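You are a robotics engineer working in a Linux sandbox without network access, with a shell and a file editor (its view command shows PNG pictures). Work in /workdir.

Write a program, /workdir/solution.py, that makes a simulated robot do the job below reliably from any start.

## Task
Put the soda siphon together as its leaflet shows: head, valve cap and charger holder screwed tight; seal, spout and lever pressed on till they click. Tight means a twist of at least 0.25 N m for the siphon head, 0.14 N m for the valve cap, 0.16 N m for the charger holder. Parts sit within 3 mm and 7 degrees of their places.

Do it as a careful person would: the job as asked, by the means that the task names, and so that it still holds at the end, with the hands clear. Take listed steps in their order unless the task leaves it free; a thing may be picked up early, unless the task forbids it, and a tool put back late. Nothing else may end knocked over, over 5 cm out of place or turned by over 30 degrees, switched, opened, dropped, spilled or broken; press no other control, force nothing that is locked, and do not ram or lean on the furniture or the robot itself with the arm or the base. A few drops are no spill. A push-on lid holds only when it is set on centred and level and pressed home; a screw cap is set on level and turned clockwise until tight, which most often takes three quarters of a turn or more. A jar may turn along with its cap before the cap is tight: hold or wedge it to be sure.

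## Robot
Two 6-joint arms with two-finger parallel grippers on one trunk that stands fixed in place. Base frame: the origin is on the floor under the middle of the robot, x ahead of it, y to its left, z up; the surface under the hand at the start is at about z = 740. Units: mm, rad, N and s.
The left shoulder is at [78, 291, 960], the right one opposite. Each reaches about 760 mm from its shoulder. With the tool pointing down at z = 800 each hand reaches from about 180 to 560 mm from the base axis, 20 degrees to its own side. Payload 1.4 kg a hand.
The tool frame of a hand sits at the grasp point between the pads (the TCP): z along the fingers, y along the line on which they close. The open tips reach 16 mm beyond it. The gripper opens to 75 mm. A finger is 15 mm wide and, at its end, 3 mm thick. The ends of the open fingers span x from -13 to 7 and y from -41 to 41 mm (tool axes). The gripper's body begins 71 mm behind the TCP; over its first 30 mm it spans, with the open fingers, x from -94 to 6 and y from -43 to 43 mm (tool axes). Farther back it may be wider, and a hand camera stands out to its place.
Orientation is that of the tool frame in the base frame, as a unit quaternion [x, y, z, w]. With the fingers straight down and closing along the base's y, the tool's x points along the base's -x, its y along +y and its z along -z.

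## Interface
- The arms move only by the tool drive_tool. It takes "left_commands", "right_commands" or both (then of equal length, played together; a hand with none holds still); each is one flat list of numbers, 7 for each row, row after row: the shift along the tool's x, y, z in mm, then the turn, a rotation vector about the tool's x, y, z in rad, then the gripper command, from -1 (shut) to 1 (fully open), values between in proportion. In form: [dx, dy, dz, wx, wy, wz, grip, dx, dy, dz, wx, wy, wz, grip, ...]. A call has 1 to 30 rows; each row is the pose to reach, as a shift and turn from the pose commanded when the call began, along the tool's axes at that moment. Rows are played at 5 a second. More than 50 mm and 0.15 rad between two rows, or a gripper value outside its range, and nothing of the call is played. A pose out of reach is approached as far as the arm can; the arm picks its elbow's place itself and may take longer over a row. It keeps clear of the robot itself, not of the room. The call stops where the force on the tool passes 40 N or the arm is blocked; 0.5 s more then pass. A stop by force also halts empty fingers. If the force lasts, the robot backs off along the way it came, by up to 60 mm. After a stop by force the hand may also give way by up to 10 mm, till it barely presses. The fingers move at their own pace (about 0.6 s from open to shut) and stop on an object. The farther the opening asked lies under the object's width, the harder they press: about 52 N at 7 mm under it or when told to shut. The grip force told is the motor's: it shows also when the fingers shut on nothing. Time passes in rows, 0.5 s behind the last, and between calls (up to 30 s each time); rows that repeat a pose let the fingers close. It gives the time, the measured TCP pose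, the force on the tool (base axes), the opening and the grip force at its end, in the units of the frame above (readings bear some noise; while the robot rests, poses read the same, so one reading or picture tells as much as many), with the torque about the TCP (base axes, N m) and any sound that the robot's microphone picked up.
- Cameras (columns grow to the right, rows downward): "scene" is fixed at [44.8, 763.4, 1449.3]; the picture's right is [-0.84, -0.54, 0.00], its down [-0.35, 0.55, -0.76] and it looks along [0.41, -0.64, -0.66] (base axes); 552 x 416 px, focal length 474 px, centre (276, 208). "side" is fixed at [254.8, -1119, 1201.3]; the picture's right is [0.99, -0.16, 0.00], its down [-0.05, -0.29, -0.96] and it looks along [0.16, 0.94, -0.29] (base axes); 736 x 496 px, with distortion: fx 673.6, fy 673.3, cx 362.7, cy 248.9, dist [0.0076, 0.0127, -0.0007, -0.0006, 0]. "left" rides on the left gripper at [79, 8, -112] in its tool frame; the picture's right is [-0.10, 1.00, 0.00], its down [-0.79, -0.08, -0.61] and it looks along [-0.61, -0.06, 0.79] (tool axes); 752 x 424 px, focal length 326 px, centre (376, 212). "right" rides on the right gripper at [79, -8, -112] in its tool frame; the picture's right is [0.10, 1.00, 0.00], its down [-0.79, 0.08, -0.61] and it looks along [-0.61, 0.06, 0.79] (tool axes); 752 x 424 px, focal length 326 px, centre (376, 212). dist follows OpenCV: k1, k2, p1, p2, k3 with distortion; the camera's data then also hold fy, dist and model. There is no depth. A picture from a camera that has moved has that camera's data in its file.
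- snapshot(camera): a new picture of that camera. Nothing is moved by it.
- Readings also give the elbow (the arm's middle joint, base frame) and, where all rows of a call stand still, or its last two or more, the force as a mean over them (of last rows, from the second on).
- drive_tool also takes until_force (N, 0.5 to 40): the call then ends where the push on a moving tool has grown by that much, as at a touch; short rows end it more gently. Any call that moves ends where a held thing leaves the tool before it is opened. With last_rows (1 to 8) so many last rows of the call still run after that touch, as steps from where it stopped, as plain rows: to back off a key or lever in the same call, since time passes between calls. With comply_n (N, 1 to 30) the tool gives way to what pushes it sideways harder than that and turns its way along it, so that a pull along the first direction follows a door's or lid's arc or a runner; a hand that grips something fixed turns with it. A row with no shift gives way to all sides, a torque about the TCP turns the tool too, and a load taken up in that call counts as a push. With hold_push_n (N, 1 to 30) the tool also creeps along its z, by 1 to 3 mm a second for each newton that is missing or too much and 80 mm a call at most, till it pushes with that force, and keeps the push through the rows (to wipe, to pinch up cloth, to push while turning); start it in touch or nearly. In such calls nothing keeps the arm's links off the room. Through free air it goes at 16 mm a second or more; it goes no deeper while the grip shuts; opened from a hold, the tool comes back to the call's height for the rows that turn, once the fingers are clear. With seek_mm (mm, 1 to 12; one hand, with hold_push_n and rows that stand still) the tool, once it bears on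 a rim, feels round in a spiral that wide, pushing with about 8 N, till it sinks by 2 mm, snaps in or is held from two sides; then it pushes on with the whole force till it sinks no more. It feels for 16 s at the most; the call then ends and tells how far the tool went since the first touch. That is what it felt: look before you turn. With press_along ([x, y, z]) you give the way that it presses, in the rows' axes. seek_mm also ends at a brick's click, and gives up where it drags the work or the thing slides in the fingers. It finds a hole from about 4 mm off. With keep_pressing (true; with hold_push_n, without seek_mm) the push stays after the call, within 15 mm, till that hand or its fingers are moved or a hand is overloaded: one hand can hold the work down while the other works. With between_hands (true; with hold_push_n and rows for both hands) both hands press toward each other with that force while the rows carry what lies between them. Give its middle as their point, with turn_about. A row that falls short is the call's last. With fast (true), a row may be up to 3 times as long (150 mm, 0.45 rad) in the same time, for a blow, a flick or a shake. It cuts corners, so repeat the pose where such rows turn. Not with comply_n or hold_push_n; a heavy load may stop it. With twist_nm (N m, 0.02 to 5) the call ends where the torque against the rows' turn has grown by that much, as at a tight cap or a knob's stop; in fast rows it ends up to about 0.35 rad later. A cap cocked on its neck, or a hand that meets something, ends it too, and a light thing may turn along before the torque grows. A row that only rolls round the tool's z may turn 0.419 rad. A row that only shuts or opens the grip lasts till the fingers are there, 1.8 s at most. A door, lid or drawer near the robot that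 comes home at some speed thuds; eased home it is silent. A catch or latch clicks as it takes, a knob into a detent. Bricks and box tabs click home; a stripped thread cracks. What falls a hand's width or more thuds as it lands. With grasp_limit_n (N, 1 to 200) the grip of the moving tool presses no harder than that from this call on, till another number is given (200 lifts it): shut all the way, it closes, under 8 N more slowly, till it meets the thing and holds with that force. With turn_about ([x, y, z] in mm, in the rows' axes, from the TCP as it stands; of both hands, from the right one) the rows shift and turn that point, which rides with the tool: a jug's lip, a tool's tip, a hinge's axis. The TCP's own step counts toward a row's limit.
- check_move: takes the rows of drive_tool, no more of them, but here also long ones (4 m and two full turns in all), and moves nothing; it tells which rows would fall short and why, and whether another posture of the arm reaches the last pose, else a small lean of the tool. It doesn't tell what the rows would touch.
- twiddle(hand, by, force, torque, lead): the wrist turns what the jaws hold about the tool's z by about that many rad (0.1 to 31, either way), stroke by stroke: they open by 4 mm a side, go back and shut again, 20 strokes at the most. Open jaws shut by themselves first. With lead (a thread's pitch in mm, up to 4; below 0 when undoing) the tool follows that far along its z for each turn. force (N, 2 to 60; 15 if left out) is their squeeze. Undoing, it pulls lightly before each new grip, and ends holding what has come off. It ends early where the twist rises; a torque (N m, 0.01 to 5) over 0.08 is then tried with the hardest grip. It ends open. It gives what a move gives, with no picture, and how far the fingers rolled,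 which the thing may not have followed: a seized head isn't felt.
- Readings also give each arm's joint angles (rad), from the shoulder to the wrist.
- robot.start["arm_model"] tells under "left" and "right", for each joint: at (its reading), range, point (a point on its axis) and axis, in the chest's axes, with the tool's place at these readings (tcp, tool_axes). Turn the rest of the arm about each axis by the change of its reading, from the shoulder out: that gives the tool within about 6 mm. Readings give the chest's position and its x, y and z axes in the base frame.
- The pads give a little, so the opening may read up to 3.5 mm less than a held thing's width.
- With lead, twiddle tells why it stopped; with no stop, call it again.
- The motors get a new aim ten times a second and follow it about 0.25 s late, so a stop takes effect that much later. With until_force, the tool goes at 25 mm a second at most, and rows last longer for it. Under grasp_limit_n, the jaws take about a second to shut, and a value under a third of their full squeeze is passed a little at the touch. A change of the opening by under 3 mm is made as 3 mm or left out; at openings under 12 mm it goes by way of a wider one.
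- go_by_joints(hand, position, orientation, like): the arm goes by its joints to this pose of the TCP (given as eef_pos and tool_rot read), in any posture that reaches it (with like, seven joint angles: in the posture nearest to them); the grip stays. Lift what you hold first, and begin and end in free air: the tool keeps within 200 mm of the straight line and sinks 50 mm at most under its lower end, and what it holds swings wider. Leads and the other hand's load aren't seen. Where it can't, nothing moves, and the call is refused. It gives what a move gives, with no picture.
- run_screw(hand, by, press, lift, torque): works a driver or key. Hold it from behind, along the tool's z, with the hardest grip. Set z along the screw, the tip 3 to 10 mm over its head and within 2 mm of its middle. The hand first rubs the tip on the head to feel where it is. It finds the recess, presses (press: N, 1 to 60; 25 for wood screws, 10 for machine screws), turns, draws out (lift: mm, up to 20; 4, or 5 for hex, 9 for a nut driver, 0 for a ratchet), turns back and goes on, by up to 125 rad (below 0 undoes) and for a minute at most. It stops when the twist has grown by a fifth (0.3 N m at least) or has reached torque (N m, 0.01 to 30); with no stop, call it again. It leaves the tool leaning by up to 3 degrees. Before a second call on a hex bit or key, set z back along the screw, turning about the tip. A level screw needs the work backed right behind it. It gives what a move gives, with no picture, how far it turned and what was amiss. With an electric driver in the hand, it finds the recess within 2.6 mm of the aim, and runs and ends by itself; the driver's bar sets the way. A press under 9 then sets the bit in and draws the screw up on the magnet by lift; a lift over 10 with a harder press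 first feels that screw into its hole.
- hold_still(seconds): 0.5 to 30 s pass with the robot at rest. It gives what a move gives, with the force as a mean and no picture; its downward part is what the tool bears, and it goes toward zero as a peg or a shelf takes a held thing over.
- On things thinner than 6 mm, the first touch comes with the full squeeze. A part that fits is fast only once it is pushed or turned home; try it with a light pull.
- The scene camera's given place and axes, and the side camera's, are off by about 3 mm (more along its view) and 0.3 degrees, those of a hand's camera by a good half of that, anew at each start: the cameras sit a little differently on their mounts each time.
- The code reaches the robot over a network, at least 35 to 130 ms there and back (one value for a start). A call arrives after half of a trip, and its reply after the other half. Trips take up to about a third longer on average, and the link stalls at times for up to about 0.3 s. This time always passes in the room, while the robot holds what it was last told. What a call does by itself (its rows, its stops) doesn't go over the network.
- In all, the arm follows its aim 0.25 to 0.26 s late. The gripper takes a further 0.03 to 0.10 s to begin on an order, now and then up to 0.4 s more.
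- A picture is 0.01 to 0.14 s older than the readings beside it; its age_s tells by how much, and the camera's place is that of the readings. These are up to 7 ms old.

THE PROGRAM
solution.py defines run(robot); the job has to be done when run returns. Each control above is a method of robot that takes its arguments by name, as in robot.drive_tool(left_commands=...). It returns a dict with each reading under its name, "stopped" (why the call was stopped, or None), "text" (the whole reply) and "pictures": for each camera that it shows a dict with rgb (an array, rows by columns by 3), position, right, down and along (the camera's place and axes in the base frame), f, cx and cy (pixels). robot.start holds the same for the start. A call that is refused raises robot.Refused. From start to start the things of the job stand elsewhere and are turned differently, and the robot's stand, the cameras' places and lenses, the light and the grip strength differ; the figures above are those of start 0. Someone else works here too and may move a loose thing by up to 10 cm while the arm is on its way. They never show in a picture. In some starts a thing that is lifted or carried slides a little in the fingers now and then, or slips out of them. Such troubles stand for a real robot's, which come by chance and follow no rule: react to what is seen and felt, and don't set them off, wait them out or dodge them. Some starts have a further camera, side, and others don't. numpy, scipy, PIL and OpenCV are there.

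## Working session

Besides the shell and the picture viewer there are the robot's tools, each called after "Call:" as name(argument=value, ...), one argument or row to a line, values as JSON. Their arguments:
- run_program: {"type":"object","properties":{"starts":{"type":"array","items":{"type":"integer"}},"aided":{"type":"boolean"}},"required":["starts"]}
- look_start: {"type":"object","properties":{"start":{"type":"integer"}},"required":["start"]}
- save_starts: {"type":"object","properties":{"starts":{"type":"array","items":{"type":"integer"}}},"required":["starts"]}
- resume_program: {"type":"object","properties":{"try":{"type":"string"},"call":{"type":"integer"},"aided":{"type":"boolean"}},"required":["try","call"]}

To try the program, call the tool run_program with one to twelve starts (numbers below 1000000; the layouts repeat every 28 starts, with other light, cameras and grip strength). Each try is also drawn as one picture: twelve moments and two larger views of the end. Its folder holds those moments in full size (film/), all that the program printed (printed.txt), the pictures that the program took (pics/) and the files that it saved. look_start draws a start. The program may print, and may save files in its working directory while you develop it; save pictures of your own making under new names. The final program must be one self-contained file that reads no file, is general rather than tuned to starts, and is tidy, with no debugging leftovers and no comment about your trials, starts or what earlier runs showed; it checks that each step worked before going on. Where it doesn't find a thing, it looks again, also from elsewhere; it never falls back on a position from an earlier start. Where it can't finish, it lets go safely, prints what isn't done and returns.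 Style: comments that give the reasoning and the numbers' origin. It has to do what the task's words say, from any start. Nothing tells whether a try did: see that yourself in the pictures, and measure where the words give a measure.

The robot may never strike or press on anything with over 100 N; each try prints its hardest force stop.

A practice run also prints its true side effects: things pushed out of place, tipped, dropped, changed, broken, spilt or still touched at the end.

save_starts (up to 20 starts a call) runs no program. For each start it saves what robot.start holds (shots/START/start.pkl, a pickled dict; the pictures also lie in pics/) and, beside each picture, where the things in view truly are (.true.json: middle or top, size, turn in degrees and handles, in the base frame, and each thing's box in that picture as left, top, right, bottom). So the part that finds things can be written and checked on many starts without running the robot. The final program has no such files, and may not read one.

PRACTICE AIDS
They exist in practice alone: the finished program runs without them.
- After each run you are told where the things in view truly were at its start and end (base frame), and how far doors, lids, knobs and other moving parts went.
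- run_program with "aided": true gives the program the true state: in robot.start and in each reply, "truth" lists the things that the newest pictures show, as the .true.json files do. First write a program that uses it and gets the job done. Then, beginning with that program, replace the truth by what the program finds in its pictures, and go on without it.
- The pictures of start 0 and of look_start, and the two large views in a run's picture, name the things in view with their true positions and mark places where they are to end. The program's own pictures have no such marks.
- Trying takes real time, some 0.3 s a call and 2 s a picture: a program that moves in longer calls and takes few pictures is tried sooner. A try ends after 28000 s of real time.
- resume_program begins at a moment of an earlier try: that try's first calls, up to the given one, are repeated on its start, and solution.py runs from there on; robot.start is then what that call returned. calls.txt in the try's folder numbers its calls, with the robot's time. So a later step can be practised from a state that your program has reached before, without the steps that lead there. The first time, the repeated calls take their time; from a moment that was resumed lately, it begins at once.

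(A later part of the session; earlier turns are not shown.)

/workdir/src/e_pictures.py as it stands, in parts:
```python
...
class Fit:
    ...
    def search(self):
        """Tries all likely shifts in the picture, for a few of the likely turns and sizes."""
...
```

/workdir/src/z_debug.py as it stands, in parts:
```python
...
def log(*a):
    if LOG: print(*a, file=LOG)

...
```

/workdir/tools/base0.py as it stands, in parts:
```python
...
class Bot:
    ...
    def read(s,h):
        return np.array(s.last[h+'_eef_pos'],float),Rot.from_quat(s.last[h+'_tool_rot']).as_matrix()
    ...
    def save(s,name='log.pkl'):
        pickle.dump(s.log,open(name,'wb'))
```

```bash
cd /workdir && grep -n -E '^(>>|!!|<<|PECK|CHECK)' runs/049_start2971/log.txt | sed -n '/mount seal/,$p' | cut -c1-220 | head -70
```

```text
987:>> mount seal
988:>> orient seal
989:>> pick seal
1012:!! pick the seal isn't where it was
1013:!! mount the seal isn't where it was
1014:>> back_off
1017:>> recover
1018:>> seek seal
1019:>> inspect seal
1027:CHECKPOINT 850_mount_seal 850
1028:>> mount seal
1029:>> orient seal
1030:>> pick seal
1044:>> carry seal
1050:>> watch left 21.309864967427984
1053:CHECKPOINT 870_insert_seal 870
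1054:>> insert seal
1068:PECK seal False aim [0. 0.] from [-0.36  0.4  12.71  0.01 -0.19] to [ 0.67  3.36  6.59 -0.11 -0.62]
1080:PECK seal False aim [-0.13  0.11] from [-0.34 -1.84 12.6   0.21  0.93] to [0.3  0.85 8.17 0.18 0.62]
1093:PECK seal False aim [ 0.02 -0.24] from [-1.27  0.27 13.75  0.36 -0.09] to [ 0.92  0.29  7.8   0.34 -0.18]
1096:>> watch left 19.32068609583348 True
1110:PECK seal False aim [0.18 0.23] from [ 0.46 -0.81 12.59  0.43  0.9 ] to [1.15 1.07 7.86 0.14 0.38]
1123:PECK seal False aim [-0.33 -0.06] from [-0.15 -0.5  14.19  0.01  0.29] to [ 0.17  0.82  7.64 -0.04 -0.13]
1126:>> release seal
1129:>> sits seal
1132:<< sits True False
1133:<< release seal [-0.1  0.2  1.9 -0.1 -0.1] yaw -113.9 {'seal': ([343.0, 313.0, 957.0], [952.0, 962.0], 0, 72.0), 'head': ([344.0, 270.0, 942.0], [911.0, 973.0], 0, 104.0)}
1134:CHECKPOINT 939_press_seal 939
1135:>> press seal
1143:>> watch left 25
1155:>> push left
1162:<< push None True
1167:<< press seal [ 0.2  0.3  0.9 -1.   0.2] yaw -114.0 {'seal': ([343.0, 313.0, 956.0], [951.0, 961.0], 0, 72.0), 'head': ([344.0, 270.0, 942.0], [911.0, 973.0], 0, 104.0)}
1168:CHECKPOINT 967_mount_charger 967
1169:>> mount charger
1170:>> orient charger
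1171:>> pick charger
1182:!! pick the charger isn't where it was
1183:!! mount the charger isn't where it was
1184:>> back_off
1188:>> recover
1189:>> seek charger
1190:>> inspect charger
1197:>> survey
1228:!! seek the charger is nowhere to be seen
1229:!! recover the charger is nowhere to be seen
1230:>> back_off
1231:>> recover
1232:>> seek charger
1233:>> inspect charger
1240:>> survey
1261:!! seek the charger is nowhere to be seen
1262:!! recover the charger is nowhere to be seen
1263:>> back_off
1264:>> recover
1265:>> seek bottle
1266:>> inspect bottle
1276:>> seek charger
1277:>> inspect charger
1283:>> survey
1316:!! seek the charger is nowhere to be seen
1317:!! recover the charger is nowhere to be seen
1318:>> back_off
1319:>> recover
1320:>> seek charger
1321:>> inspect charger
1327:>> survey
1354:!! seek the charger is nowhere to be seen
1355:!! recover the charger is nowhere to be seen
1356:>> back_off
```

```bash
cd /workdir && sed -n 1879,2065p runs/049_start2955/log.txt | sed -E 's/ +/ /g; s/\[ /[/g; s/ drive//; s/ sd \[.*//' | cut -c1-200 | awk 'NR<22 || NR>100'
```

```text
>> screw holder
 #1619 2734.1 r n21 [168.94 119.83 -320.96 0.61 0.64 1.2 1. ] -> [468.0, -206.5, 1045.0] F [4.0, 1.2, 1.3] M [-0.02, -0.07, 0.05] w 74.9 0.1 
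 #1620 2738.9 r n21 [232.58 -15.51 -162.92 0.62 0.31 1.22 1. ] -> [298.5, -436.5, 1035.5] F [-0.5, 0.5, -2.1] M [-0.01, -0.03, 0.05] w 74.9 0.0 
 #1621 2742.0 l n7 [120.49 -28.2 -56.47 0.14 -0.04 0.32 0.16] -> [373.6, 247.3, 1145.9] F [-1.1, -3.2, -2.3] M [0.05, 0.02, 0.02] w 43.8 0.1 
 #1622 2745.6 l n14 [-20.15 17.33 74.84 -0.35 -0.67 0.59 0.16] -> [387.0, 190.2, 1093.3] F [-3.8, -0.2, -3.7] M [-0.01, 0.03, 0.0] w 43.8 0.1 
 #1623 2749.0 l n14 [19.03 -51.14 -16.14 -0.02 -0.64 0.45 0.16] -> [417.7, 159.8, 1128.5] F [2.8, -1.4, 2.0] M [0.02, 0.04, -0.07] w 43.8 0.2 
 #1624 2750.8 l n6 [58.88 92.38 27.11 -0.29 0.14 0.15 0.16] -> [346.0, 197.3, 1050.6] F [3.9, -3.1, 3.0] M [0.0, 0.02, 0.03] w 43.8 0.0 
 #1625 2751.9 l n2 [-0.63 -1.86 6.15 0.01 0. -0. 0.16] -> [347.9, 198.0, 1046.2] F [0.5, -0.2, 1.6] M [0.02, 0.02, 0.05] w 43.8 0.1 
 #1626 look l seen HEAD col HOLDER cap 
 #1627 2754.4 l n3 [1.16 -1.33 20.07 0.01 0. -0.02 0.16] -> [354.6, 203.3, 1026.7] F [2.1, -1.7, 2.2] M [0.03, -0.03, 0.04] w 43.8 0.1 
 #1628 look l seen HEAD HOLDER cap 
 #1629 2756.7 l n2 [0.21 0.52 -1.86 -0. -0. -0. 0.16] -> [354.3, 202.0, 1028.6] F [-2.4, 1.6, -1.8] M [0.0, -0.01, -0.05] w 43.8 0.0 
 #1630 2757.7 l n2 [0.07 0.72 0.25 0. 0. 0. 0.16] -> [354.3, 201.9, 1028.6] F [-2.0, 2.6, -2.4] M [0.01, -0.01, -0.07] w 43.8 0.1 
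 #1631 2758.8 l n2 [0.05 0.79 0.28 0. 0. 0. 0.16] -> [354.3, 202.1, 1028.7] F [1.4, -0.7, 1.7] M [-0.02, 0.0, -0.01] w 43.8 0.1 
 #1632 2759.8 l n2 [0.16 0.71 0.32 0. 0. 0. 0.16] -> [354.2, 202.1, 1028.6] F [1.1, 1.4, 0.7] M [0.01, -0.01, -0.03] w 43.8 0.1 
 #1633 2760.9 l n2 [0.09 0.65 0.28 0. 0. 0. 0.16] -> [353.3, 202.5, 1028.3] F [4.1, -1.7, 1.0] M [-0.01, 0.0, 0.0] w 43.8 0.1 
 #1634 2762.3 l n3 [0. 0. 0. 0. 0. 0. -1.] {'grasp_limit_n': 200} -> [353.0, 202.7, 1028.0] F [3.7, -2.7, 3.7] M [0.1, 0.14, 0.02] w 29.0 55.7 
 #1635 2764.2 l n6 [9.71 -4.15 4.57 0. 0.05 -0. -1. ] -> [352.0, 201.3, 1026.4] F [1.4, 0.5, 15.7] M [-0.03, 0.27, -0.02] w 29.0 55.7 
 #1636 2772.3 l n21 [-11.18 8.71 7.34 0.83 0.04 1.93 -1. ] {'twist_nm': 0.15} -> [353.4, 207.4, 1022.8] F [-4.3, -0.2, 12.4] M [-0.07, -0.07, 0.08] w 29.0 56.6 
 #1637 2774.1 l n6 [-4.31 -2.35 -6.26 -0.01 -0.02 -0. -1. ] -> [353.4, 206.9, 1024.5] F [-0.5, 0.0, -0.6] M [-0.17, -0.04, 0.01] w 29.0 56.3 
 #1638 2775.6 l n3 [0. 0. 0. 0. 0. 0. 0.16] -> [353.5, 207.8, 1025.9] F [-3.1, -0.2, -1.9] M [-0.03, -0.01, 0.01] w 44.1 0.0 
 #1718 2945.1 l n6 [-3.89 -1.54 -6.45 -0.01 -0.02 -0. -1. ] -> [354.2, 206.1, 1020.0] F [-3.6, 1.7, 0.4] M [-0.08, -0.01, 0.09] w 29.0 55.8 
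 #1719 2946.6 l n3 [0. 0. 0. 0. 0. 0. 0.16] -> [354.1, 205.7, 1020.2] F [0.0, -0.2, -1.8] M [-0.02, -0.01, 0.08] w 43.8 0.0 
 #1720 look l seen HEAD col HOLDER cap lev 
 #1721 2952.7 l n20 [-3.18 0.24 -2.2 -0.87 0.02 -1.9 0.16] -> [354.6, 203.1, 1023.8] F [2.6, -0.8, 1.6] M [0.04, 0.02, -0.01] w 43.8 0.0 
 #1722 2953.9 l n3 [-3.94 1.79 4.42 -0.01 -0.02 -0.05 0.16] -> [356.7, 207.3, 1021.5] F [3.4, -2.1, 1.9] M [0.04, 0.08, -0.07] w 43.8 0.2 
 #1723 look l seen HEAD col HOLDER cap 
 #1724 2956.1 l n2 [2.24 -1.8 -1.52 0.01 -0.01 -0.01 0.16] -> [356.5, 204.8, 1021.2] F [-0.3, 0.5, -0.6] M [-0.02, 0.08, -0.05] w 43.8 0.1 
 #1725 2957.1 l n2 [0.31 -0.01 -0.45 0. 0. 0. 0.16] -> [356.5, 204.8, 1021.2] F [-0.2, 0.9, -1.2] M [-0.02, 0.04, -0.03] w 43.8 0.1 
 #1726 2958.2 l n2 [0.29 -0.02 -0.47 0. 0. 0. 0.16] -> [356.1, 204.0, 1021.8] F [3.0, -1.4, 1.9] M [-0.01, 0.02, -0.03] w 43.8 0.0 
 #1727 2959.6 l n3 [0. 0. 0. 0. 0. 0. -1.] {'grasp_limit_n': 200} -> [356.2, 204.5, 1021.8] F [-3.1, 1.9, 0.0] M [0.12, 0.02, 0.04] w 29.0 55.6 
 #1728 2961.4 l n6 [10.31 -4.25 4.44 0.01 0.05 -0. -1. ] -> [355.8, 202.4, 1020.2] F [-1.8, 1.3, 12.6] M [0.05, 0.2, 0.01] w 29.0 56.6 
 #1729 2968.3 l n21 [-8.77 10.49 6.5 0.84 0.03 1.93 -1. ] {'twist_nm': 0.15} -> [356.4, 205.9, 1016.4] F [-2.2, -0.5, 8.9] M [-0.21, 0.18, 0.07] w 29.0 55.8 
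 #1730 2970.2 l n6 [-5. -0.92 -6.32 -0.01 -0.02 0. -1. ] -> [357.6, 206.5, 1017.8] F [-1.8, -0.7, -0.7] M [-0.08, 0.01, 0.1] w 29.0 56.4 
 #1731 2971.6 l n3 [0. 0. 0. 0. 0. 0. 0.16] -> [355.4, 208.3, 1017.8] F [1.2, 0.7, -0.9] M [-0.04, -0.01, 0.06] w 43.8 0.1 
 #1732 look l seen HEAD HOLDER cap lev 
 #1733 2977.5 l n20 [-4.27 -2.36 -1.95 -0.9 -0.02 -1.87 0.16] -> [352.7, 204.0, 1022.6] F [-3.9, 2.0, -4.5] M [-0.06, -0.01, -0.05] w 43.8 0.0 
 #1734 2978.5 l n2 [-8.33 -5.75 5.93 -0.01 0. -0.02 0.16] -> [362.1, 208.0, 1019.9] F [-1.2, 0.3, -0.3] M [-0.02, 0.01, 0.0] w 43.8 0.0 
 #1735 look l seen HEAD HOLDER cap 
 #1736 2981.0 l n3 [1.77 -3.31 -2.66 0.01 0.01 -0.01 0.16] -> [364.4, 204.2, 1022.5] F [-2.1, 1.8, -1.5] M [-0.02, -0.01, -0.01] w 43.8 0.0 
 #1737 2982.0 l n2 [2. 0.81 0.21 0. 0. 0. 0.16] -> [363.7, 202.9, 1022.0] F [1.7, 0.5, 1.4] M [0.04, -0.02, -0.04] w 43.8 0.1 
 #1738 2983.1 l n2 [0.59 0.94 0.32 0. 0. 0. 0.16] -> [361.9, 202.8, 1020.6] F [4.2, -1.2, 1.3] M [0.03, 0.02, 0.01] w 43.8 0.0 
 #1739 2984.1 l n2 [-0.59 0.17 -0.1 0. 0. 0. 0.16] -> [362.1, 203.1, 1020.7] F [1.3, -0.1, -0.9] M [0.0, -0.02, -0.01] w 43.8 0.1 
 #1740 2985.5 l n3 [0. 0. 0. 0. 0. 0. -1.] {'grasp_limit_n': 200} -> [362.1, 202.9, 1021.0] F [-1.7, 1.5, 0.3] M [0.12, 0.05, 0.01] w 29.0 56.1 
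 #1741 2987.2 l n5 [11.05 -4.51 4.37 0.01 0.05 -0. -1. ] -> [361.2, 202.0, 1019.7] F [1.3, -0.1, 16.4] M [0.02, 0.24, 0.05] w 29.0 56.5 
 #1742 2992.0 l n21 [-10.44 10.46 6.91 0.83 0.03 1.93 -1. ] {'twist_nm': 0.15} -> [372.1, 194.9, 1017.3] F [3.1, -1.2, 3.1] M [0.03, 0.1, -0.03] w 29.0 56.2 ['stopped in row 13 (left hand): the torque
>> tighten left 0.16
 #1743 2994.0 l n7 [23.29 -3.02 6.13 0.01 0.1 -0.01 -1. ] -> [373.8, 193.5, 1014.2] F [0.1, 0.7, 17.9] M [-0.04, 0.32, -0.08] w 29.0 55.4 
 #1744 2994.9 l n1 [-0. -0.25 -0.05 0.02 0. 0.03 -1. ] -> [375.1, 193.2, 1014.0] F [0.8, -0.3, 15.9] M [-0.05, 0.1, 0.16] w 29.0 56.4 
 #1745 2995.7 l n1 [-0.02 -0.25 -0.05 0.02 0. 0.03 -1. ] -> [375.1, 192.5, 1014.1] F [0.4, 0.8, 16.0] M [-0.03, 0.19, 0.08] w 29.0 56.0 
 #1746 2996.6 l n1 [-0.04 -0.26 -0.08 0.02 0. 0.03 -1. ] -> [375.4, 191.8, 1013.9] F [2.7, 0.8, 16.4] M [-0.06, 0.15, 0.07] w 29.0 56.0 
 #1747 2997.5 l n1 [-0.06 -0.26 -0.09 0.02 0. 0.03 -1. ] -> [376.3, 190.0, 1014.2] F [3.3, -1.6, 15.1] M [-0.07, 0.03, 0.14] w 29.0 55.6 
 #1748 2998.4 l n1 [-0.07 -0.31 -0.11 0.02 0. 0.03 -1. ] -> [376.0, 189.8, 1014.2] F [0.2, -0.5, 13.2] M [-0.09, 0.01, 0.06] w 29.0 55.9 
 #1749 2999.2 l n1 [-0.07 -0.29 -0.09 0.02 0. 0.03 -1. ] -> [376.0, 189.5, 1014.1] F [2.7, -1.4, 14.2] M [-0.08, 0.07, 0.08] w 29.0 55.8 
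 #1750 3000.1 l n1 [-0.15 -0.31 -0.11 0.02 0. 0.03 -1. ] -> [376.8, 188.5, 1014.3] F [-0.1, -0.9, 12.0] M [-0.12, -0.08, 0.09] w 29.0 56.3 
 #1751 3000.9 l n1 [-0.17 -0.32 -0.1 0.02 0. 0.03 -1. ] -> [376.4, 187.5, 1014.2] F [-0.5, -1.1, 11.0] M [-0.19, -0.11, 0.09] w 29.0 56.0 
 #1752 3001.7 l n1 [0.17 0.34 0.1 -0.02 -0. -0.03 -1. ] -> [376.7, 188.0, 1014.1] F [0.9, 0.0, 12.2] M [-0.14, -0.05, -0.02] w 29.0 55.8 
<< tighten (14.31521839488536, False) False
 #1753 3003.8 l n7 [-21.68 4.23 -8.69 -0.02 -0.1 0.02 -1. ] -> [375.7, 189.8, 1017.2] F [-3.7, 1.3, -2.2] M [-0.04, -0.39, 0.07] w 29.0 56.1 
 #1754 3005.2 l n3 [0. 0. 0. 0. 0. 0. 0.16] -> [368.7, 192.2, 1016.6] F [0.6, -0.5, -2.8] M [0.01, -0.05, 0.01] w 44.1 0.0 
 #1755 look l seen lev | MISSED HOLDER
 #1756 3009.9 l n14 [1.86 18.36 -5.72 -0.66 -0.08 -1.21 0.16] -> [373.2, 208.0, 1019.5] F [-3.7, 2.2, -3.0] M [-0.05, 0.02, -0.08] w 44.1 0.0 
 #1757 3011.2 l n3 [8.46 4.03 -5.76 -0.04 0.05 0.02 0.16] -> [365.1, 205.5, 1020.9] F [-3.7, 2.2, -1.4] M [-0.04, -0.06, -0.06] w 44.1 0.1 
 #1758 look l seen | MISSED HOLDER cap
!! screw the bottle isn't where it was
!! mount the bottle isn't where it was
>> back_off
 #1759 3013.9 l n3 [0. 0. 0. 0. 0. 0. 0.36] -> [365.0, 206.0, 1020.9] F [0.4, 0.4, 0.6] M [0.04, -0.03, -0.01] w 51.1 0.1 
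 #1760 3015.6 l n5 [-2.7 2.31 -44.8 0. -0. 0. 0.36] -> [351.7, 193.7, 1062.0] F [-2.4, 3.3, -3.4] M [-0.03, 0.0, -0.07] w 51.1 0.1 
>> recover
>> seek bottle
>> inspect bottle
 #1761 3017.3 l n3 [0. 0. 0. 0. 0. 0. 1.] -> [352.0, 193.9, 1061.9] F [-2.4, 1.5, -2.8] M [-0.05, 0.02, -0.02] w 74.9 0.2 
 #1762 3020.2 l n11 [135.96 -54.01 -47.53 0.62 -0.08 -0.21 1. ] -> [279.8, 58.7, 1035.8] F [1.8, 0.2, -0.6] M [0.0, 0.04, -0.05] w 74.9 0.0 
 #1763 look l seen blo 
 #1764 3024.4 l n14 [-109.62 95.19 31. -0.01 0.18 0.92 1. ] -> [312.7, 201.6, 1015.0] F [1.1, -1.0, 1.3] M [0.01, 0.06, 0.02] w 74.9 0.0 
 #1765 3027.8 l n14 [-15.81 121.1 -8.03 0.05 -0.12 0.86 1. ] -> [342.6, 320.7, 1033.5] F [-0.9, -1.4, -2.1] M [0.03, -0.02, 0.04] w 74.9 0.2 
 #1766 look l seen lev 
 #1763 look l seen HEAD col blo hol BOTTLE cap 
 #1766 look l seen HEAD col hol BOTTLE lev 
CHECKPOINT 1766_mount_holder 1766
>> mount holder
CHECKPOINT 1766_screw_holder 1766
>> screw holder
 #1767 3057.5 l n3 [0. 0. 0. 0. 0. 0. 0.16] -> [342.6, 320.8, 1034.1] F [1.0, -1.3, 0.1] M [-0.02, -0.07, 0.03] w 44.1 0.1 
 #1768 3061.1 l n13 [-84.55 -13.38 11.52 -0.01 0.28 -0.84 0.16] -> [366.6, 240.6, 1060.8] F [-3.2, 2.0, -3.8] M [-0.04, -0.04, -0.08] w 44.1 0.1 
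 #1769 3064.3 l n13 [-50.3 -87.13 11.82 -0.22 0.04 -0.68 0.16] -> [401.0, 147.7, 1072.8] F [-3.8, 3.1, -4.0] M [-0.02, -0.01, -0.02] w 44.1 0.0 
 #1770 3065.8 l n4 [22.39 36.14 23.95 -0.13 0.07 0.06 0.16] -> [377.2, 169.9, 1038.3] F [3.0, -0.9, 0.4] M [-0.02, 0.01, 0.02] w 44.1 0.1 
 #1771 3066.8 l n2 [0.01 0.82 -1.1 -0. 0. 0.01 0.16] -> [375.4, 170.2, 1039.2] F [-2.7, 1.5, -1.7] M [-0.09, -0.07, 0.0] w 44.1 0.1 
 #1772 look l seen HEAD blo HOLDER cap pis 
 #1773 3068.9 l n3 [-0.37 -1.09 20.08 0. 0.01 0.01 0.16] -> [381.7, 176.5, 1021.7] F [0.3, -0.3, 2.5] M [0.04, -0.01, 0.05] w 44.1 0.1 
 #1774 look l seen HEAD blo HOLDER cap pis 
 #1775 3070.9 l n2 [0.83 -1.59 1.21 0.01 -0. -0. 0.16] -> [381.8, 175.2, 1018.6] F [3.7, -1.7, 1.7] M [0.04, 0.03, 0.07] w 44.1 0.1 
 #1776 3071.9 l n2 [-0.7 -0.18 -0.84 0. 0. 0. 0.16] -> [381.8, 174.8, 1018.7] F [-1.1, 0.3, -2.0] M [0.06, -0.02, -0.01] w 44.1 0.0 
 #1777 3073.0 l n2 [-0.83 0.05 -0.72 0. 0. 0. 0.16] -> [382.7, 175.0, 1020.0] F [-1.7, 0.7, -2.3] M [0.0, -0.05, 0.01] w 44.1 0.0 
 #1778 3074.4 l n3 [0. 0. 0. 0. 0. 0. -1.] {'grasp_limit_n': 200} -> [382.7, 174.3, 1020.3] F [-0.9, 0.6, 0.0] M [-0.05, -0.11, 0.02] w 28.7 55.6 
 #1779 3076.3 l n6 [13.99 1.12 4.99 -0.01 0.07 0.01 -1. ] -> [381.5, 173.4, 1018.4] F [4.5, 0.0, 17.6] M [0.19, 0.33, 0.11] w 28.7 56.5 
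 #1780 3083.9 l n17 [-12.62 15.12 5.33 0.56 0.02 1.65 -1. ] {'twist_nm': 0.15} -> [365.5, 167.7, 1018.6] F [-3.6, -3.6, 11.3] M [-0.53, 0.56, 0.27] w 28.7 56.6 
 #1781 3085.8 l n6 [-6.64 1.35 -6.67 -0.02 -0.03 0.01 -1. ] -> [363.6, 171.7, 1020.7] F [2.5, -3.8, 4.7] M [-0.52, 0.54, 0.18] w 28.7 56.2 
 #1782 3087.3 l n3 [0. 0. 0. 0. 0. 0. 0.16] -> [377.3, 184.7, 1018.9] F [-0.4, -1.9, 1.5] M [-0.03, 0.08, 0.06] w 43.8 0.3 
 #1783 look l seen | MISSED HOLDER cap
 #1784 3092.4 l n17 [-19.37 3.15 4.78 -0.6 -0.11 -1.6 0.16] -> [389.4, 168.7, 1019.2] F [-3.5, 2.1, -2.9] M [0.0, -0.02, -0.05] w 43.8 0.0 
 #1785 3093.8 l n4 [-4.91 8.9 1.55 -0.07 0.03 -0.04 0.16] -> [390.1, 177.3, 1019.1] F [-2.1, 0.5, -1.1] M [-0.01, 0.0, -0.02] w 43.8 0.1 ['heard: thud']
 #1786 look l seen blo | MISSED HOLDER cap
!! screw the bottle isn't where it was
!! mount the bottle isn't where it was
>> back_off
 #1787 3096.3 l n3 [0. 0. 0. 0. 0. 0. 0.35] -> [390.4, 177.2, 1019.1] F [-3.5, 1.8, -2.2] M [0.0, -0.01, -0.02] w 50.8 0.1 
```

```bash
cd /workdir && rm -f view/a.png && python - <<'E'
from PIL import Image
ims=[Image.open(f'runs/049_start2955/o{n}.jpg').resize((752,424)) for n in (1723,1732,1735,1755,1774,1783)]
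W=Image.new('RGB',(1504,1272))
for k,im in enumerate(ims): W.paste(im,(k%2*752,k//2*424))
W.save('view/a.png')
E
grep '#1742' runs/049_start2955/log.txt | cut -c150-600; sed -n 1879,2004p runs/049_start2955/log.txt | grep twist | sed -E 's/ +/ /g; s/\[ /[/g; s/ drive//' | cut -c1-200
```

```text
, 0.1, -0.03] w 29.0 56.2 ['stopped in row 13 (left hand): the torque grew by the amount asked; the commanded pose is now the measured one']
 #1636 2772.3 l n21 [-11.18 8.71 7.34 0.83 0.04 1.93 -1. ] {'twist_nm': 0.15} -> [353.4, 207.4, 1022.8] F [-4.3, -0.2, 12.4] M [-0.07, -0.07, 0.08] w 29.0 56.6 
 #1647 2796.4 l n21 [-7.7 9.46 6.42 0.83 0.01 1.93 -1. ] {'twist_nm': 0.15} -> [353.9, 205.9, 1021.9] F [-2.9, 0.9, 10.9] M [-0.19, -0.04, 0.05] w 28.7 55.8 
 #1661 2824.1 l n21 [-9.59 9.38 6.6 0.83 0.03 1.93 -1. ] {'twist_nm': 0.15} -> [353.3, 206.7, 1020.8] F [-2.0, 0.4, 10.9] M [-0.26, 0.19, 0.06] w 29.0 55.9 
 #1671 2847.1 l n21 [-8.25 9.48 6.58 0.83 0.02 1.93 -1. ] {'twist_nm': 0.15} -> [353.8, 206.3, 1020.0] F [-3.3, 1.1, 12.6] M [0.03, 0.22, 0.09] w 29.0 56.1 
 #1681 2869.2 l n21 [-6.81 7.88 5.69 0.83 0.01 1.93 -1. ] {'twist_nm': 0.15} -> [354.6, 204.9, 1018.9] F [-5.8, 1.2, 8.7] M [-0.21, -0.37, 0.05] w 29.0 56.2 
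 #1693 2893.4 l n21 [-8.33 9.45 6.59 0.83 0.02 1.93 -1. ] {'twist_nm': 0.15} -> [354.0, 205.4, 1018.5] F [-4.3, 2.4, 9.2] M [-0.37, -0.1, 0.08] w 29.0 55.8 
 #1704 2917.2 l n21 [-8.96 11.45 7.19 0.84 0.03 1.92 -1. ] {'twist_nm': 0.15} -> [354.2, 206.3, 1017.7] F [-3.5, 0.9, 12.9] M [-0.21, 0.14, 0.07] w 29.0 55.7 
 #1717 2943.3 l n21 [-8.02 8.02 6.32 0.83 0. 1.93 -1. ] {'twist_nm': 0.15} -> [354.3, 206.3, 1018.4] F [-4.2, 2.3, 12.4] M [-0.3, 0.07, 0.05] w 29.0 55.9 
 #1729 2968.3 l n21 [-8.77 10.49 6.5 0.84 0.03 1.93 -1. ] {'twist_nm': 0.15} -> [356.4, 205.9, 1016.4] F [-2.2, -0.5, 8.9] M [-0.21, 0.18, 0.07] w 29.0 55.8 
 #1742 2992.0 l n21 [-10.44 10.46 6.91 0.83 0.03 1.93 -1. ] {'twist_nm': 0.15} -> [372.1, 194.9, 1017.3] F [3.1, -1.2, 3.1] M [0.03, 0.1, -0.03] w 29.0 56.2 ['stopped in row 13 (left hand): the torque
```

View /workdir/view/a.png

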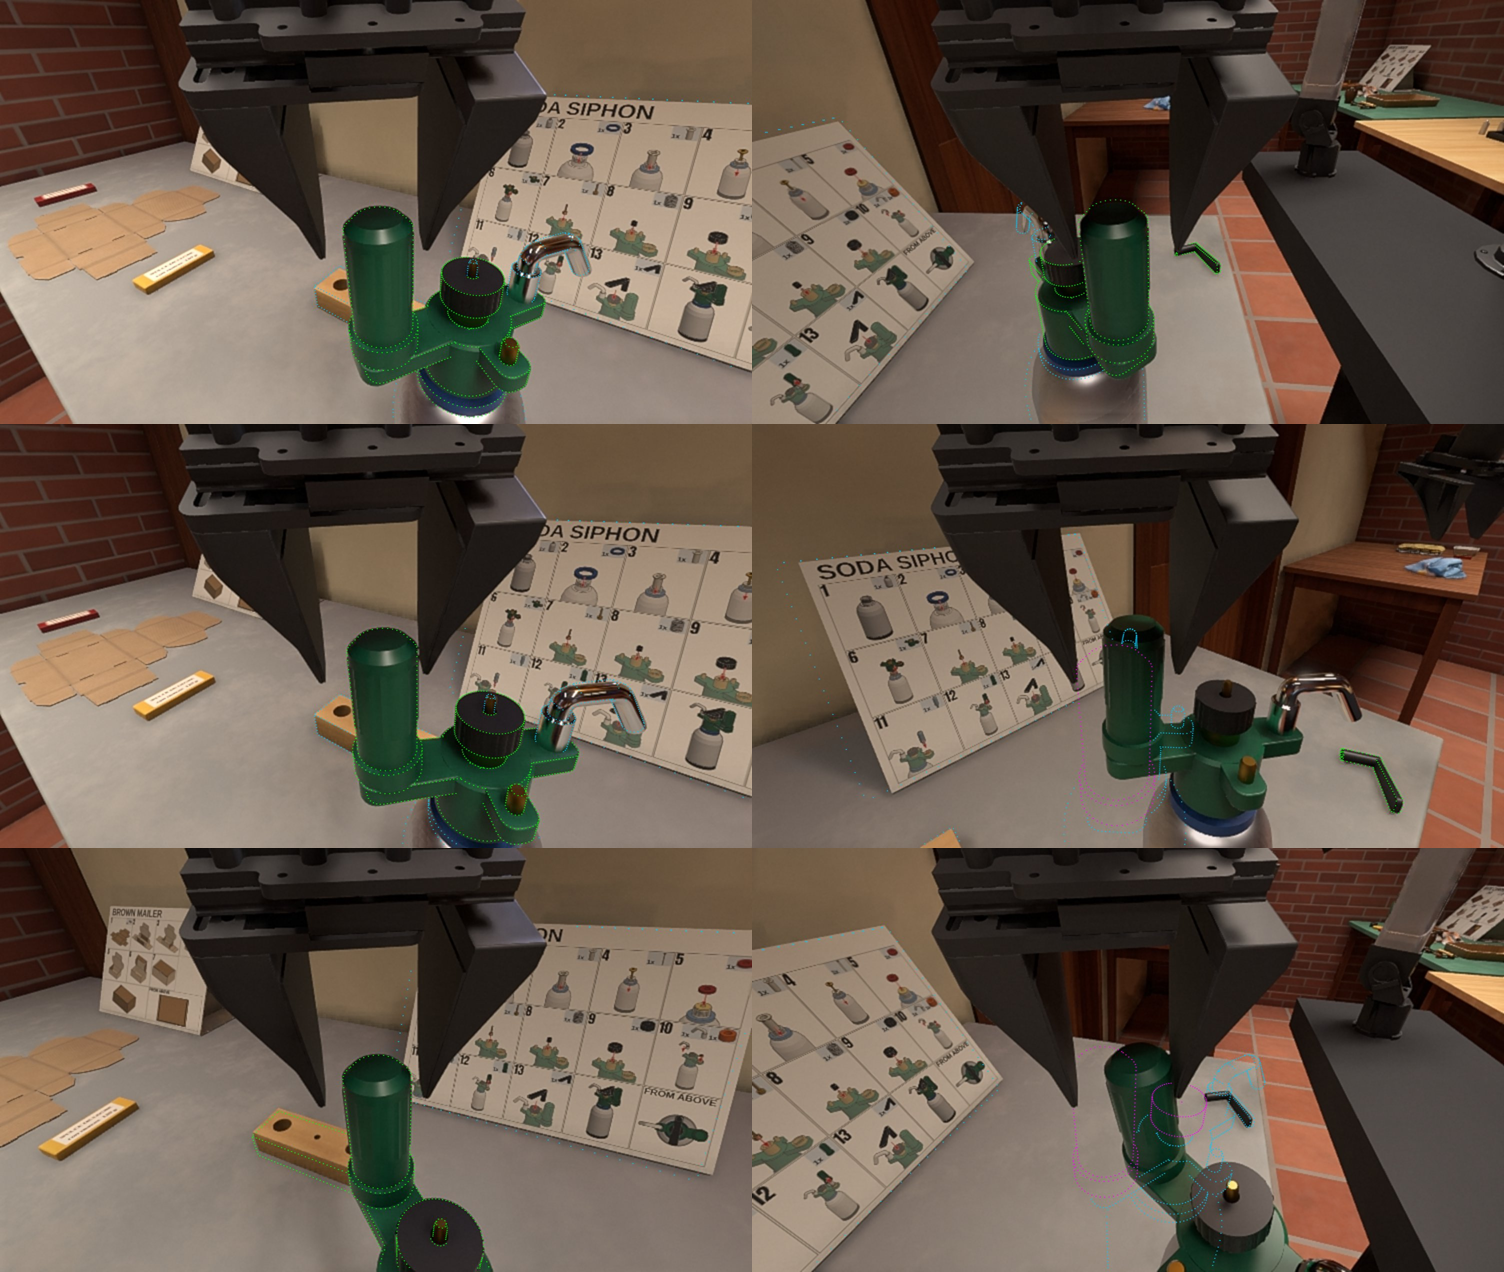

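```bash
cd /workdir && cat > tools/tight.py <<'E'
import re,sys,glob
for f in sorted(sum([glob.glob(f'/workdir/runs/{r}*/log.txt') for r in sys.argv[2:]],[])):
    L=open(f).read().split('\n'); out=[]; on=False; t=False; yaw0=None
    for l in L:
        if l.startswith('<< release '+sys.argv[1]): yaw0=re.findall(r"'head': \(\[([^\]]*)\].*, (-?[\d.]+)\)",l)
        if l.startswith('>> screw '+sys.argv[1]): on=True; out.append('|')
        elif on and l.startswith(('<< screw','!! screw')):
            on=False; y=re.findall(r"'head': \(\[([^\]]*)\].*, (-?[\d.]+)\)",l); out.append(f'yaw {float(y[0][1])-float(yaw0[0][1]):.0f}' if y and yaw0 else l[:30])
        elif on:
            if 'twist_nm' in l: out.append(('r'+re.search(r'stopped in row (\d+)',l).group(1)+'/'+re.search(r' n(\d+)',l).group(1)) if 'stopped in row' in l else '.')
            if l.startswith('>> tighten'): t=True; M=[];F=[]
            elif l.startswith('<< tighten'): t=False; out.append(f"[{' '.join(f'{m*100:.0f}' for m in M[:-1])} F{F[1]:.0f}]{'T' if 'True,' in l or 'True)' in l or 'True_' in l else 'f'}")
            elif t and (m:=re.search(r'F \[(.*?)\] M \[(.*?)\]',l)): M.append(float(m.group(2).split(',')[2])); F.append(float(m.group(1).split(',')[2]))
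    if out: print(f.split('/')[-2][-4:],''.join(o if o=='.' else ' '+o+' ' for o in out))
E
python tools/tight.py holder 046 047 048 049; echo; python tools/tight.py head 048 049; echo;  python tools/tight.py cap 048 049
```

```text
2902  | ......... r3/21  [-4 24 13 31 29 31 29 28 32 F20]T  yaw -11 
2903  | ........ r20/21  [1 14 20 23 19 32 34 35 33 F19]T  yaw -6 
2923  | ......... r17/19  [1 10 17 21 18 15 17 12 19 F20]f  r3/19  [-2 17 20 32 28 31 34 32 53 F21]T  yaw -22 
2924  | .......... r15/17  [-7 20 20 23 21 27 25 34 28 F21]T  yaw -11 
2925  | .......... r14/17  [-7 16 24 26 24 30 26 23 21 F18]f  r2/17  [-2 24 26 52 F19]T  yaw -5 
2929  | .......... r3/19  [-2 19 34 30 26 31 33 46 F22]T  yaw -29 
2932  | ......... r16/19  [-5 21 23 20 26 25 30 31 28 F13]f  r2/19  [-5 18 20 23 24 24 32 32 39 F16]T  yaw -13 
2933  | ......... r15/19  [-15 12 16 16 17 31 18 28 24 F20]f  r2/19  [4 32 40 39 35 38 45 F23]T  yaw -12 
2934  | ......... r16/19  [-6 22 26 27 29 31 22 36 31 F20]T  yaw -5 
2940  | .......... r14/17  [-5 20 20 24 27 28 27 28 40 F22]T  yaw -6 
2942  | ......... r15/19  [2 19 23 31 26 30 32 35 32 F22]T  yaw -1 
2944  | ........... r3/17  [3 23 33 33 35 33 35 32 57 F23]T  yaw -14 
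2947  | ........ r19/21  [3 21 23 27 31 29 28 32 26 F22]T  yaw -2 
2948  | ......... r14/19  [-6 25 25 28 28 27 32 32 33 F19]T  yaw -1 
2949  | ......... r14/19  [-8 25 24 24 25 30 31 39 27 F19]T  yaw -3 
2950  | ........... r16/16  [-19 12 29 21 25 31 24 28 26 F19]f  r2/16  [3 31 31 33 32 26 22 19 22 F21]T  yaw -19 
2954  | ........ r19/21  [-7 19 22 27 30 38 28 26 34 F20]T  yaw 8 
2955  | ......... r13/21  [-8 16 8 7 14 6 8 9 9 F16]f  !! screw the bottle isn't wher  | . !! screw the bottle isn't wher 
2956  | ......... r16/19  [-6 20 28 25 30 30 30 30 34 F20]T  yaw -4 
2963  | ......... r15/19  [0 16 28 29 30 24 31 31 34 F19]T  yaw -3 
2964  | ......... r3/21  [-2 14 23 31 26 32 30 31 21 F21]T  yaw -6 
2965  | ........ r20/21  [-16 25 23 24 38 31 31 29 31 F20]T  yaw -2 
2966  | ........ r21/21  [-7 14 16 20 23 29 26 15 29 F20]f  r2/21  [-1 27 37 33 27 32 24 24 19 F22]T  yaw -19 
2967  | .......... r13/17  [-15 23 26 28 23 27 28 33 26 F22]T  yaw -9 

2940  | ....... r23/24  [2 19 53 58 67 F23]T  yaw 2 
2942  | ....... r7/26  [0 9 35 57 54 45 43 34 30 F25]T  yaw 0 
2943  | ....... r8/26  [-9 9 12 2 6 -3 10 15 26 F24]f  r3/26  [-4 18 39 49 72 F24]T  yaw 1 
2944  | ....... r8/26  [-2 5 24 34 39 49 56 42 61 F26]T  yaw -5 
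2945  | ........ r7/22  [-2 20 23 21 26 27 34 38 54 F24]T  yaw -32 
2947  | ....... r11/26  [-6 17 26 34 40 45 58 62 F28]T  yaw -3 
2948  | ....... r15/26  [-3 16 43 52 61 F22]T  yaw 2 
2949  | ....... r10/26  [-1 21 31 55 64 F24]T  yaw -2 
2950  | ....... r24/24  [7 26 36 38 49 63 F24]T  yaw -3 
2954  | ....... r18/24  [-12 13 26 28 30 31 40 37 40 F22]f  r2/24  [2 24 11 25 19 17 2 2 26 F24]f  r2/24  [-7 14 23 17 12 1 9 29 42 F26]T  yaw 10 
2955  | ....... r20/24  [2 24 49 55 66 F23]T  yaw -3 
2956  | ....... r10/26  [-9 21 41 56 66 F25]T  yaw -1 
2963  | ....... r14/26  [3 26 42 36 37 32 28 25 20 F25]T  yaw -5 
2964  | ....... r10/26  [-2 21 49 56 61 F25]T  yaw 3 
2965  | ....... r8/26  [9 38 48 55 70 F23]T  yaw -2 
2966  | ........ r9/22  [-7 6 9 14 16 22 28 52 49 F24]T  yaw 2 
2967  | ....... r10/26  [11 24 24 32 34 40 51 61 F27]T  yaw -34 
2971  | ....... r6/26  [4 24 43 51 64 F23]T  yaw 0 

2940  | ....... r21/24  [-11 9 17 17 28 20 26 22 21 F20]f  r3/24  [-7 12 33 48 F21]T  yaw 1 
2942  | ....... r8/26  [-6 24 21 28 26 25 24 24 33 F22]T  yaw -3 
2943  | ....... r4/26  [-2 12 23 20 16 14 12 -7 17 F22]f  r3/26  [-3 13 16 29 39 F21]T  yaw -3 
2944  | ....... r20/24  [11 30 28 27 26 34 29 27 27 F20]T  yaw -3 
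2945  | ....... r17/24  [0 13 20 20 21 23 23 24 28 F22]f  r2/24  [-9 13 33 27 16 7 4 5 -14 F21]T  yaw 0 
2947  | ....... r9/26  [-2 17 25 21 23 27 23 43 F20]T  yaw -3 
2948  | ....... r10/26  [-5 23 28 22 21 26 28 25 26 F22]f  r2/26  [-4 28 30 55 F19]T  yaw -5 
2949  | ....... r7/26  [-3 8 8 4 -6 -9 14 24 17 F22]f  r3/26  [-15 12 22 19 31 30 52 F18]T  yaw -1 
2950  | ....... r18/24  [-6 22 18 21 23 26 23 21 24 F19]f  r2/24  [-1 30 52 F20]T  yaw -6 
2954  | ........ r8/22  [-10 13 24 20 20 23 22 26 26 F21]f  r2/22  [-8 18 36 46 F19]T  yaw -6 
2955  | ........ r7/22  [-11 28 25 33 25 26 35 39 F23]T  yaw -3 
2956  | ....... r4/26  [-11 5 13 9 -2 -2 15 19 22 F20]f  r3/26  [-2 19 24 23 26 34 50 F22]T  yaw -5 
2963  | ....... r21/24  [-3 11 31 18 28 24 30 27 23 F22]T  yaw -1 
2964  | ....... r19/24  [-2 14 17 19 22 23 31 22 25 F22]T  yaw -3 
2965  | ....... r5/26  [-7 19 19 22 19 24 28 25 42 F22]T  yaw -3 
2966  | ........ r6/22  [-1 20 15 22 25 31 30 31 35 F22]T  yaw -3 
2967  | ....... r5/26  [-6 19 26 23 22 22 28 27 28 F21]f  r2/26  [-10 18 27 37 37 35 25 19 12 F22]T  yaw -5 
2971  | ....... r4/26  [-9 11 10 7 2 17 17 25 20 F20]f  r3/26  [5 28 38 58 F22]T  yaw -6 
```

```bash
cd /workdir; grep -n -B2 -A22 'def leading' src/c_arm.py
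```

```text
67-
68-
69:def leading(hand, T, force):
70-    """The pose to command so that the fingertips, held at T, push with a force."""
71-    if not force.any():
72-        return T
73-    q = joints(hand, T)
74-    _, points, axes = chain(hand, q)
75-    return chain(hand, q + np.cross(axes, apply(T, (0, 0, 12)) - points) @ force / 1000 / STIFFNESS)[0]
76-
77-
78-# One sigma of each joint's offset (rad), and of the shoulder's place (mm) and tilt (rad).
79-OFFSETS, SHOULDER_ERROR = np.array([0.01, 0.012, 0.02, 0.03, 0.03, 0.03]), np.array([7, 2, 2, 0.003, 0.01, 0.003])
80-# The joints give under the gripper's weight by about so many rad for each 100 mm of its lever, give or take half.
81-SAG, SAG_TERMS = np.array([0, 0.0025, 0.003, 0.012, 0.012, 0.012]), slice(30, 36)
82-
83-
84-def error_terms(hand, q):
85-    """The ways in which the tool may truly lie off its reading: twists about the base origin, one sigma each.
86-
87-    The sizes come from comparing pictures with readings in many postures: every joint has an offset
88-    of 1 to 2 degrees and a smaller share that grows with its angle, the wrist sags under the
89-    gripper, and the shoulder may sit up to a centimetre off.
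90-    """
91-    T, points, axes = chain(hand, q)
```

```bash
cd /workdir && grep -h -o "heard: [a-z ,]*" runs/*/log.txt | sort | uniq -c; for p in cap holder head; do python tools/tight.py $p 02 03 04 | grep -o '\[[^]]*\]' | tr -d '[]' | sed 's/ F.*//' | tr ' ' '\n' | sort -n | tail -6 | tr '\n' ' '; echo $p; done
```

```text
      5 heard: crack
     86 heard: snap
      5 heard: thud
      2 heard: thud, thud
      3 heard: thud, thud, thud
      2 heard: thud, thud, thud, thud
52 52 55 57 58 67 cap
45 45 46 52 53 57 holder
70 70 70 72 75 79 head
```

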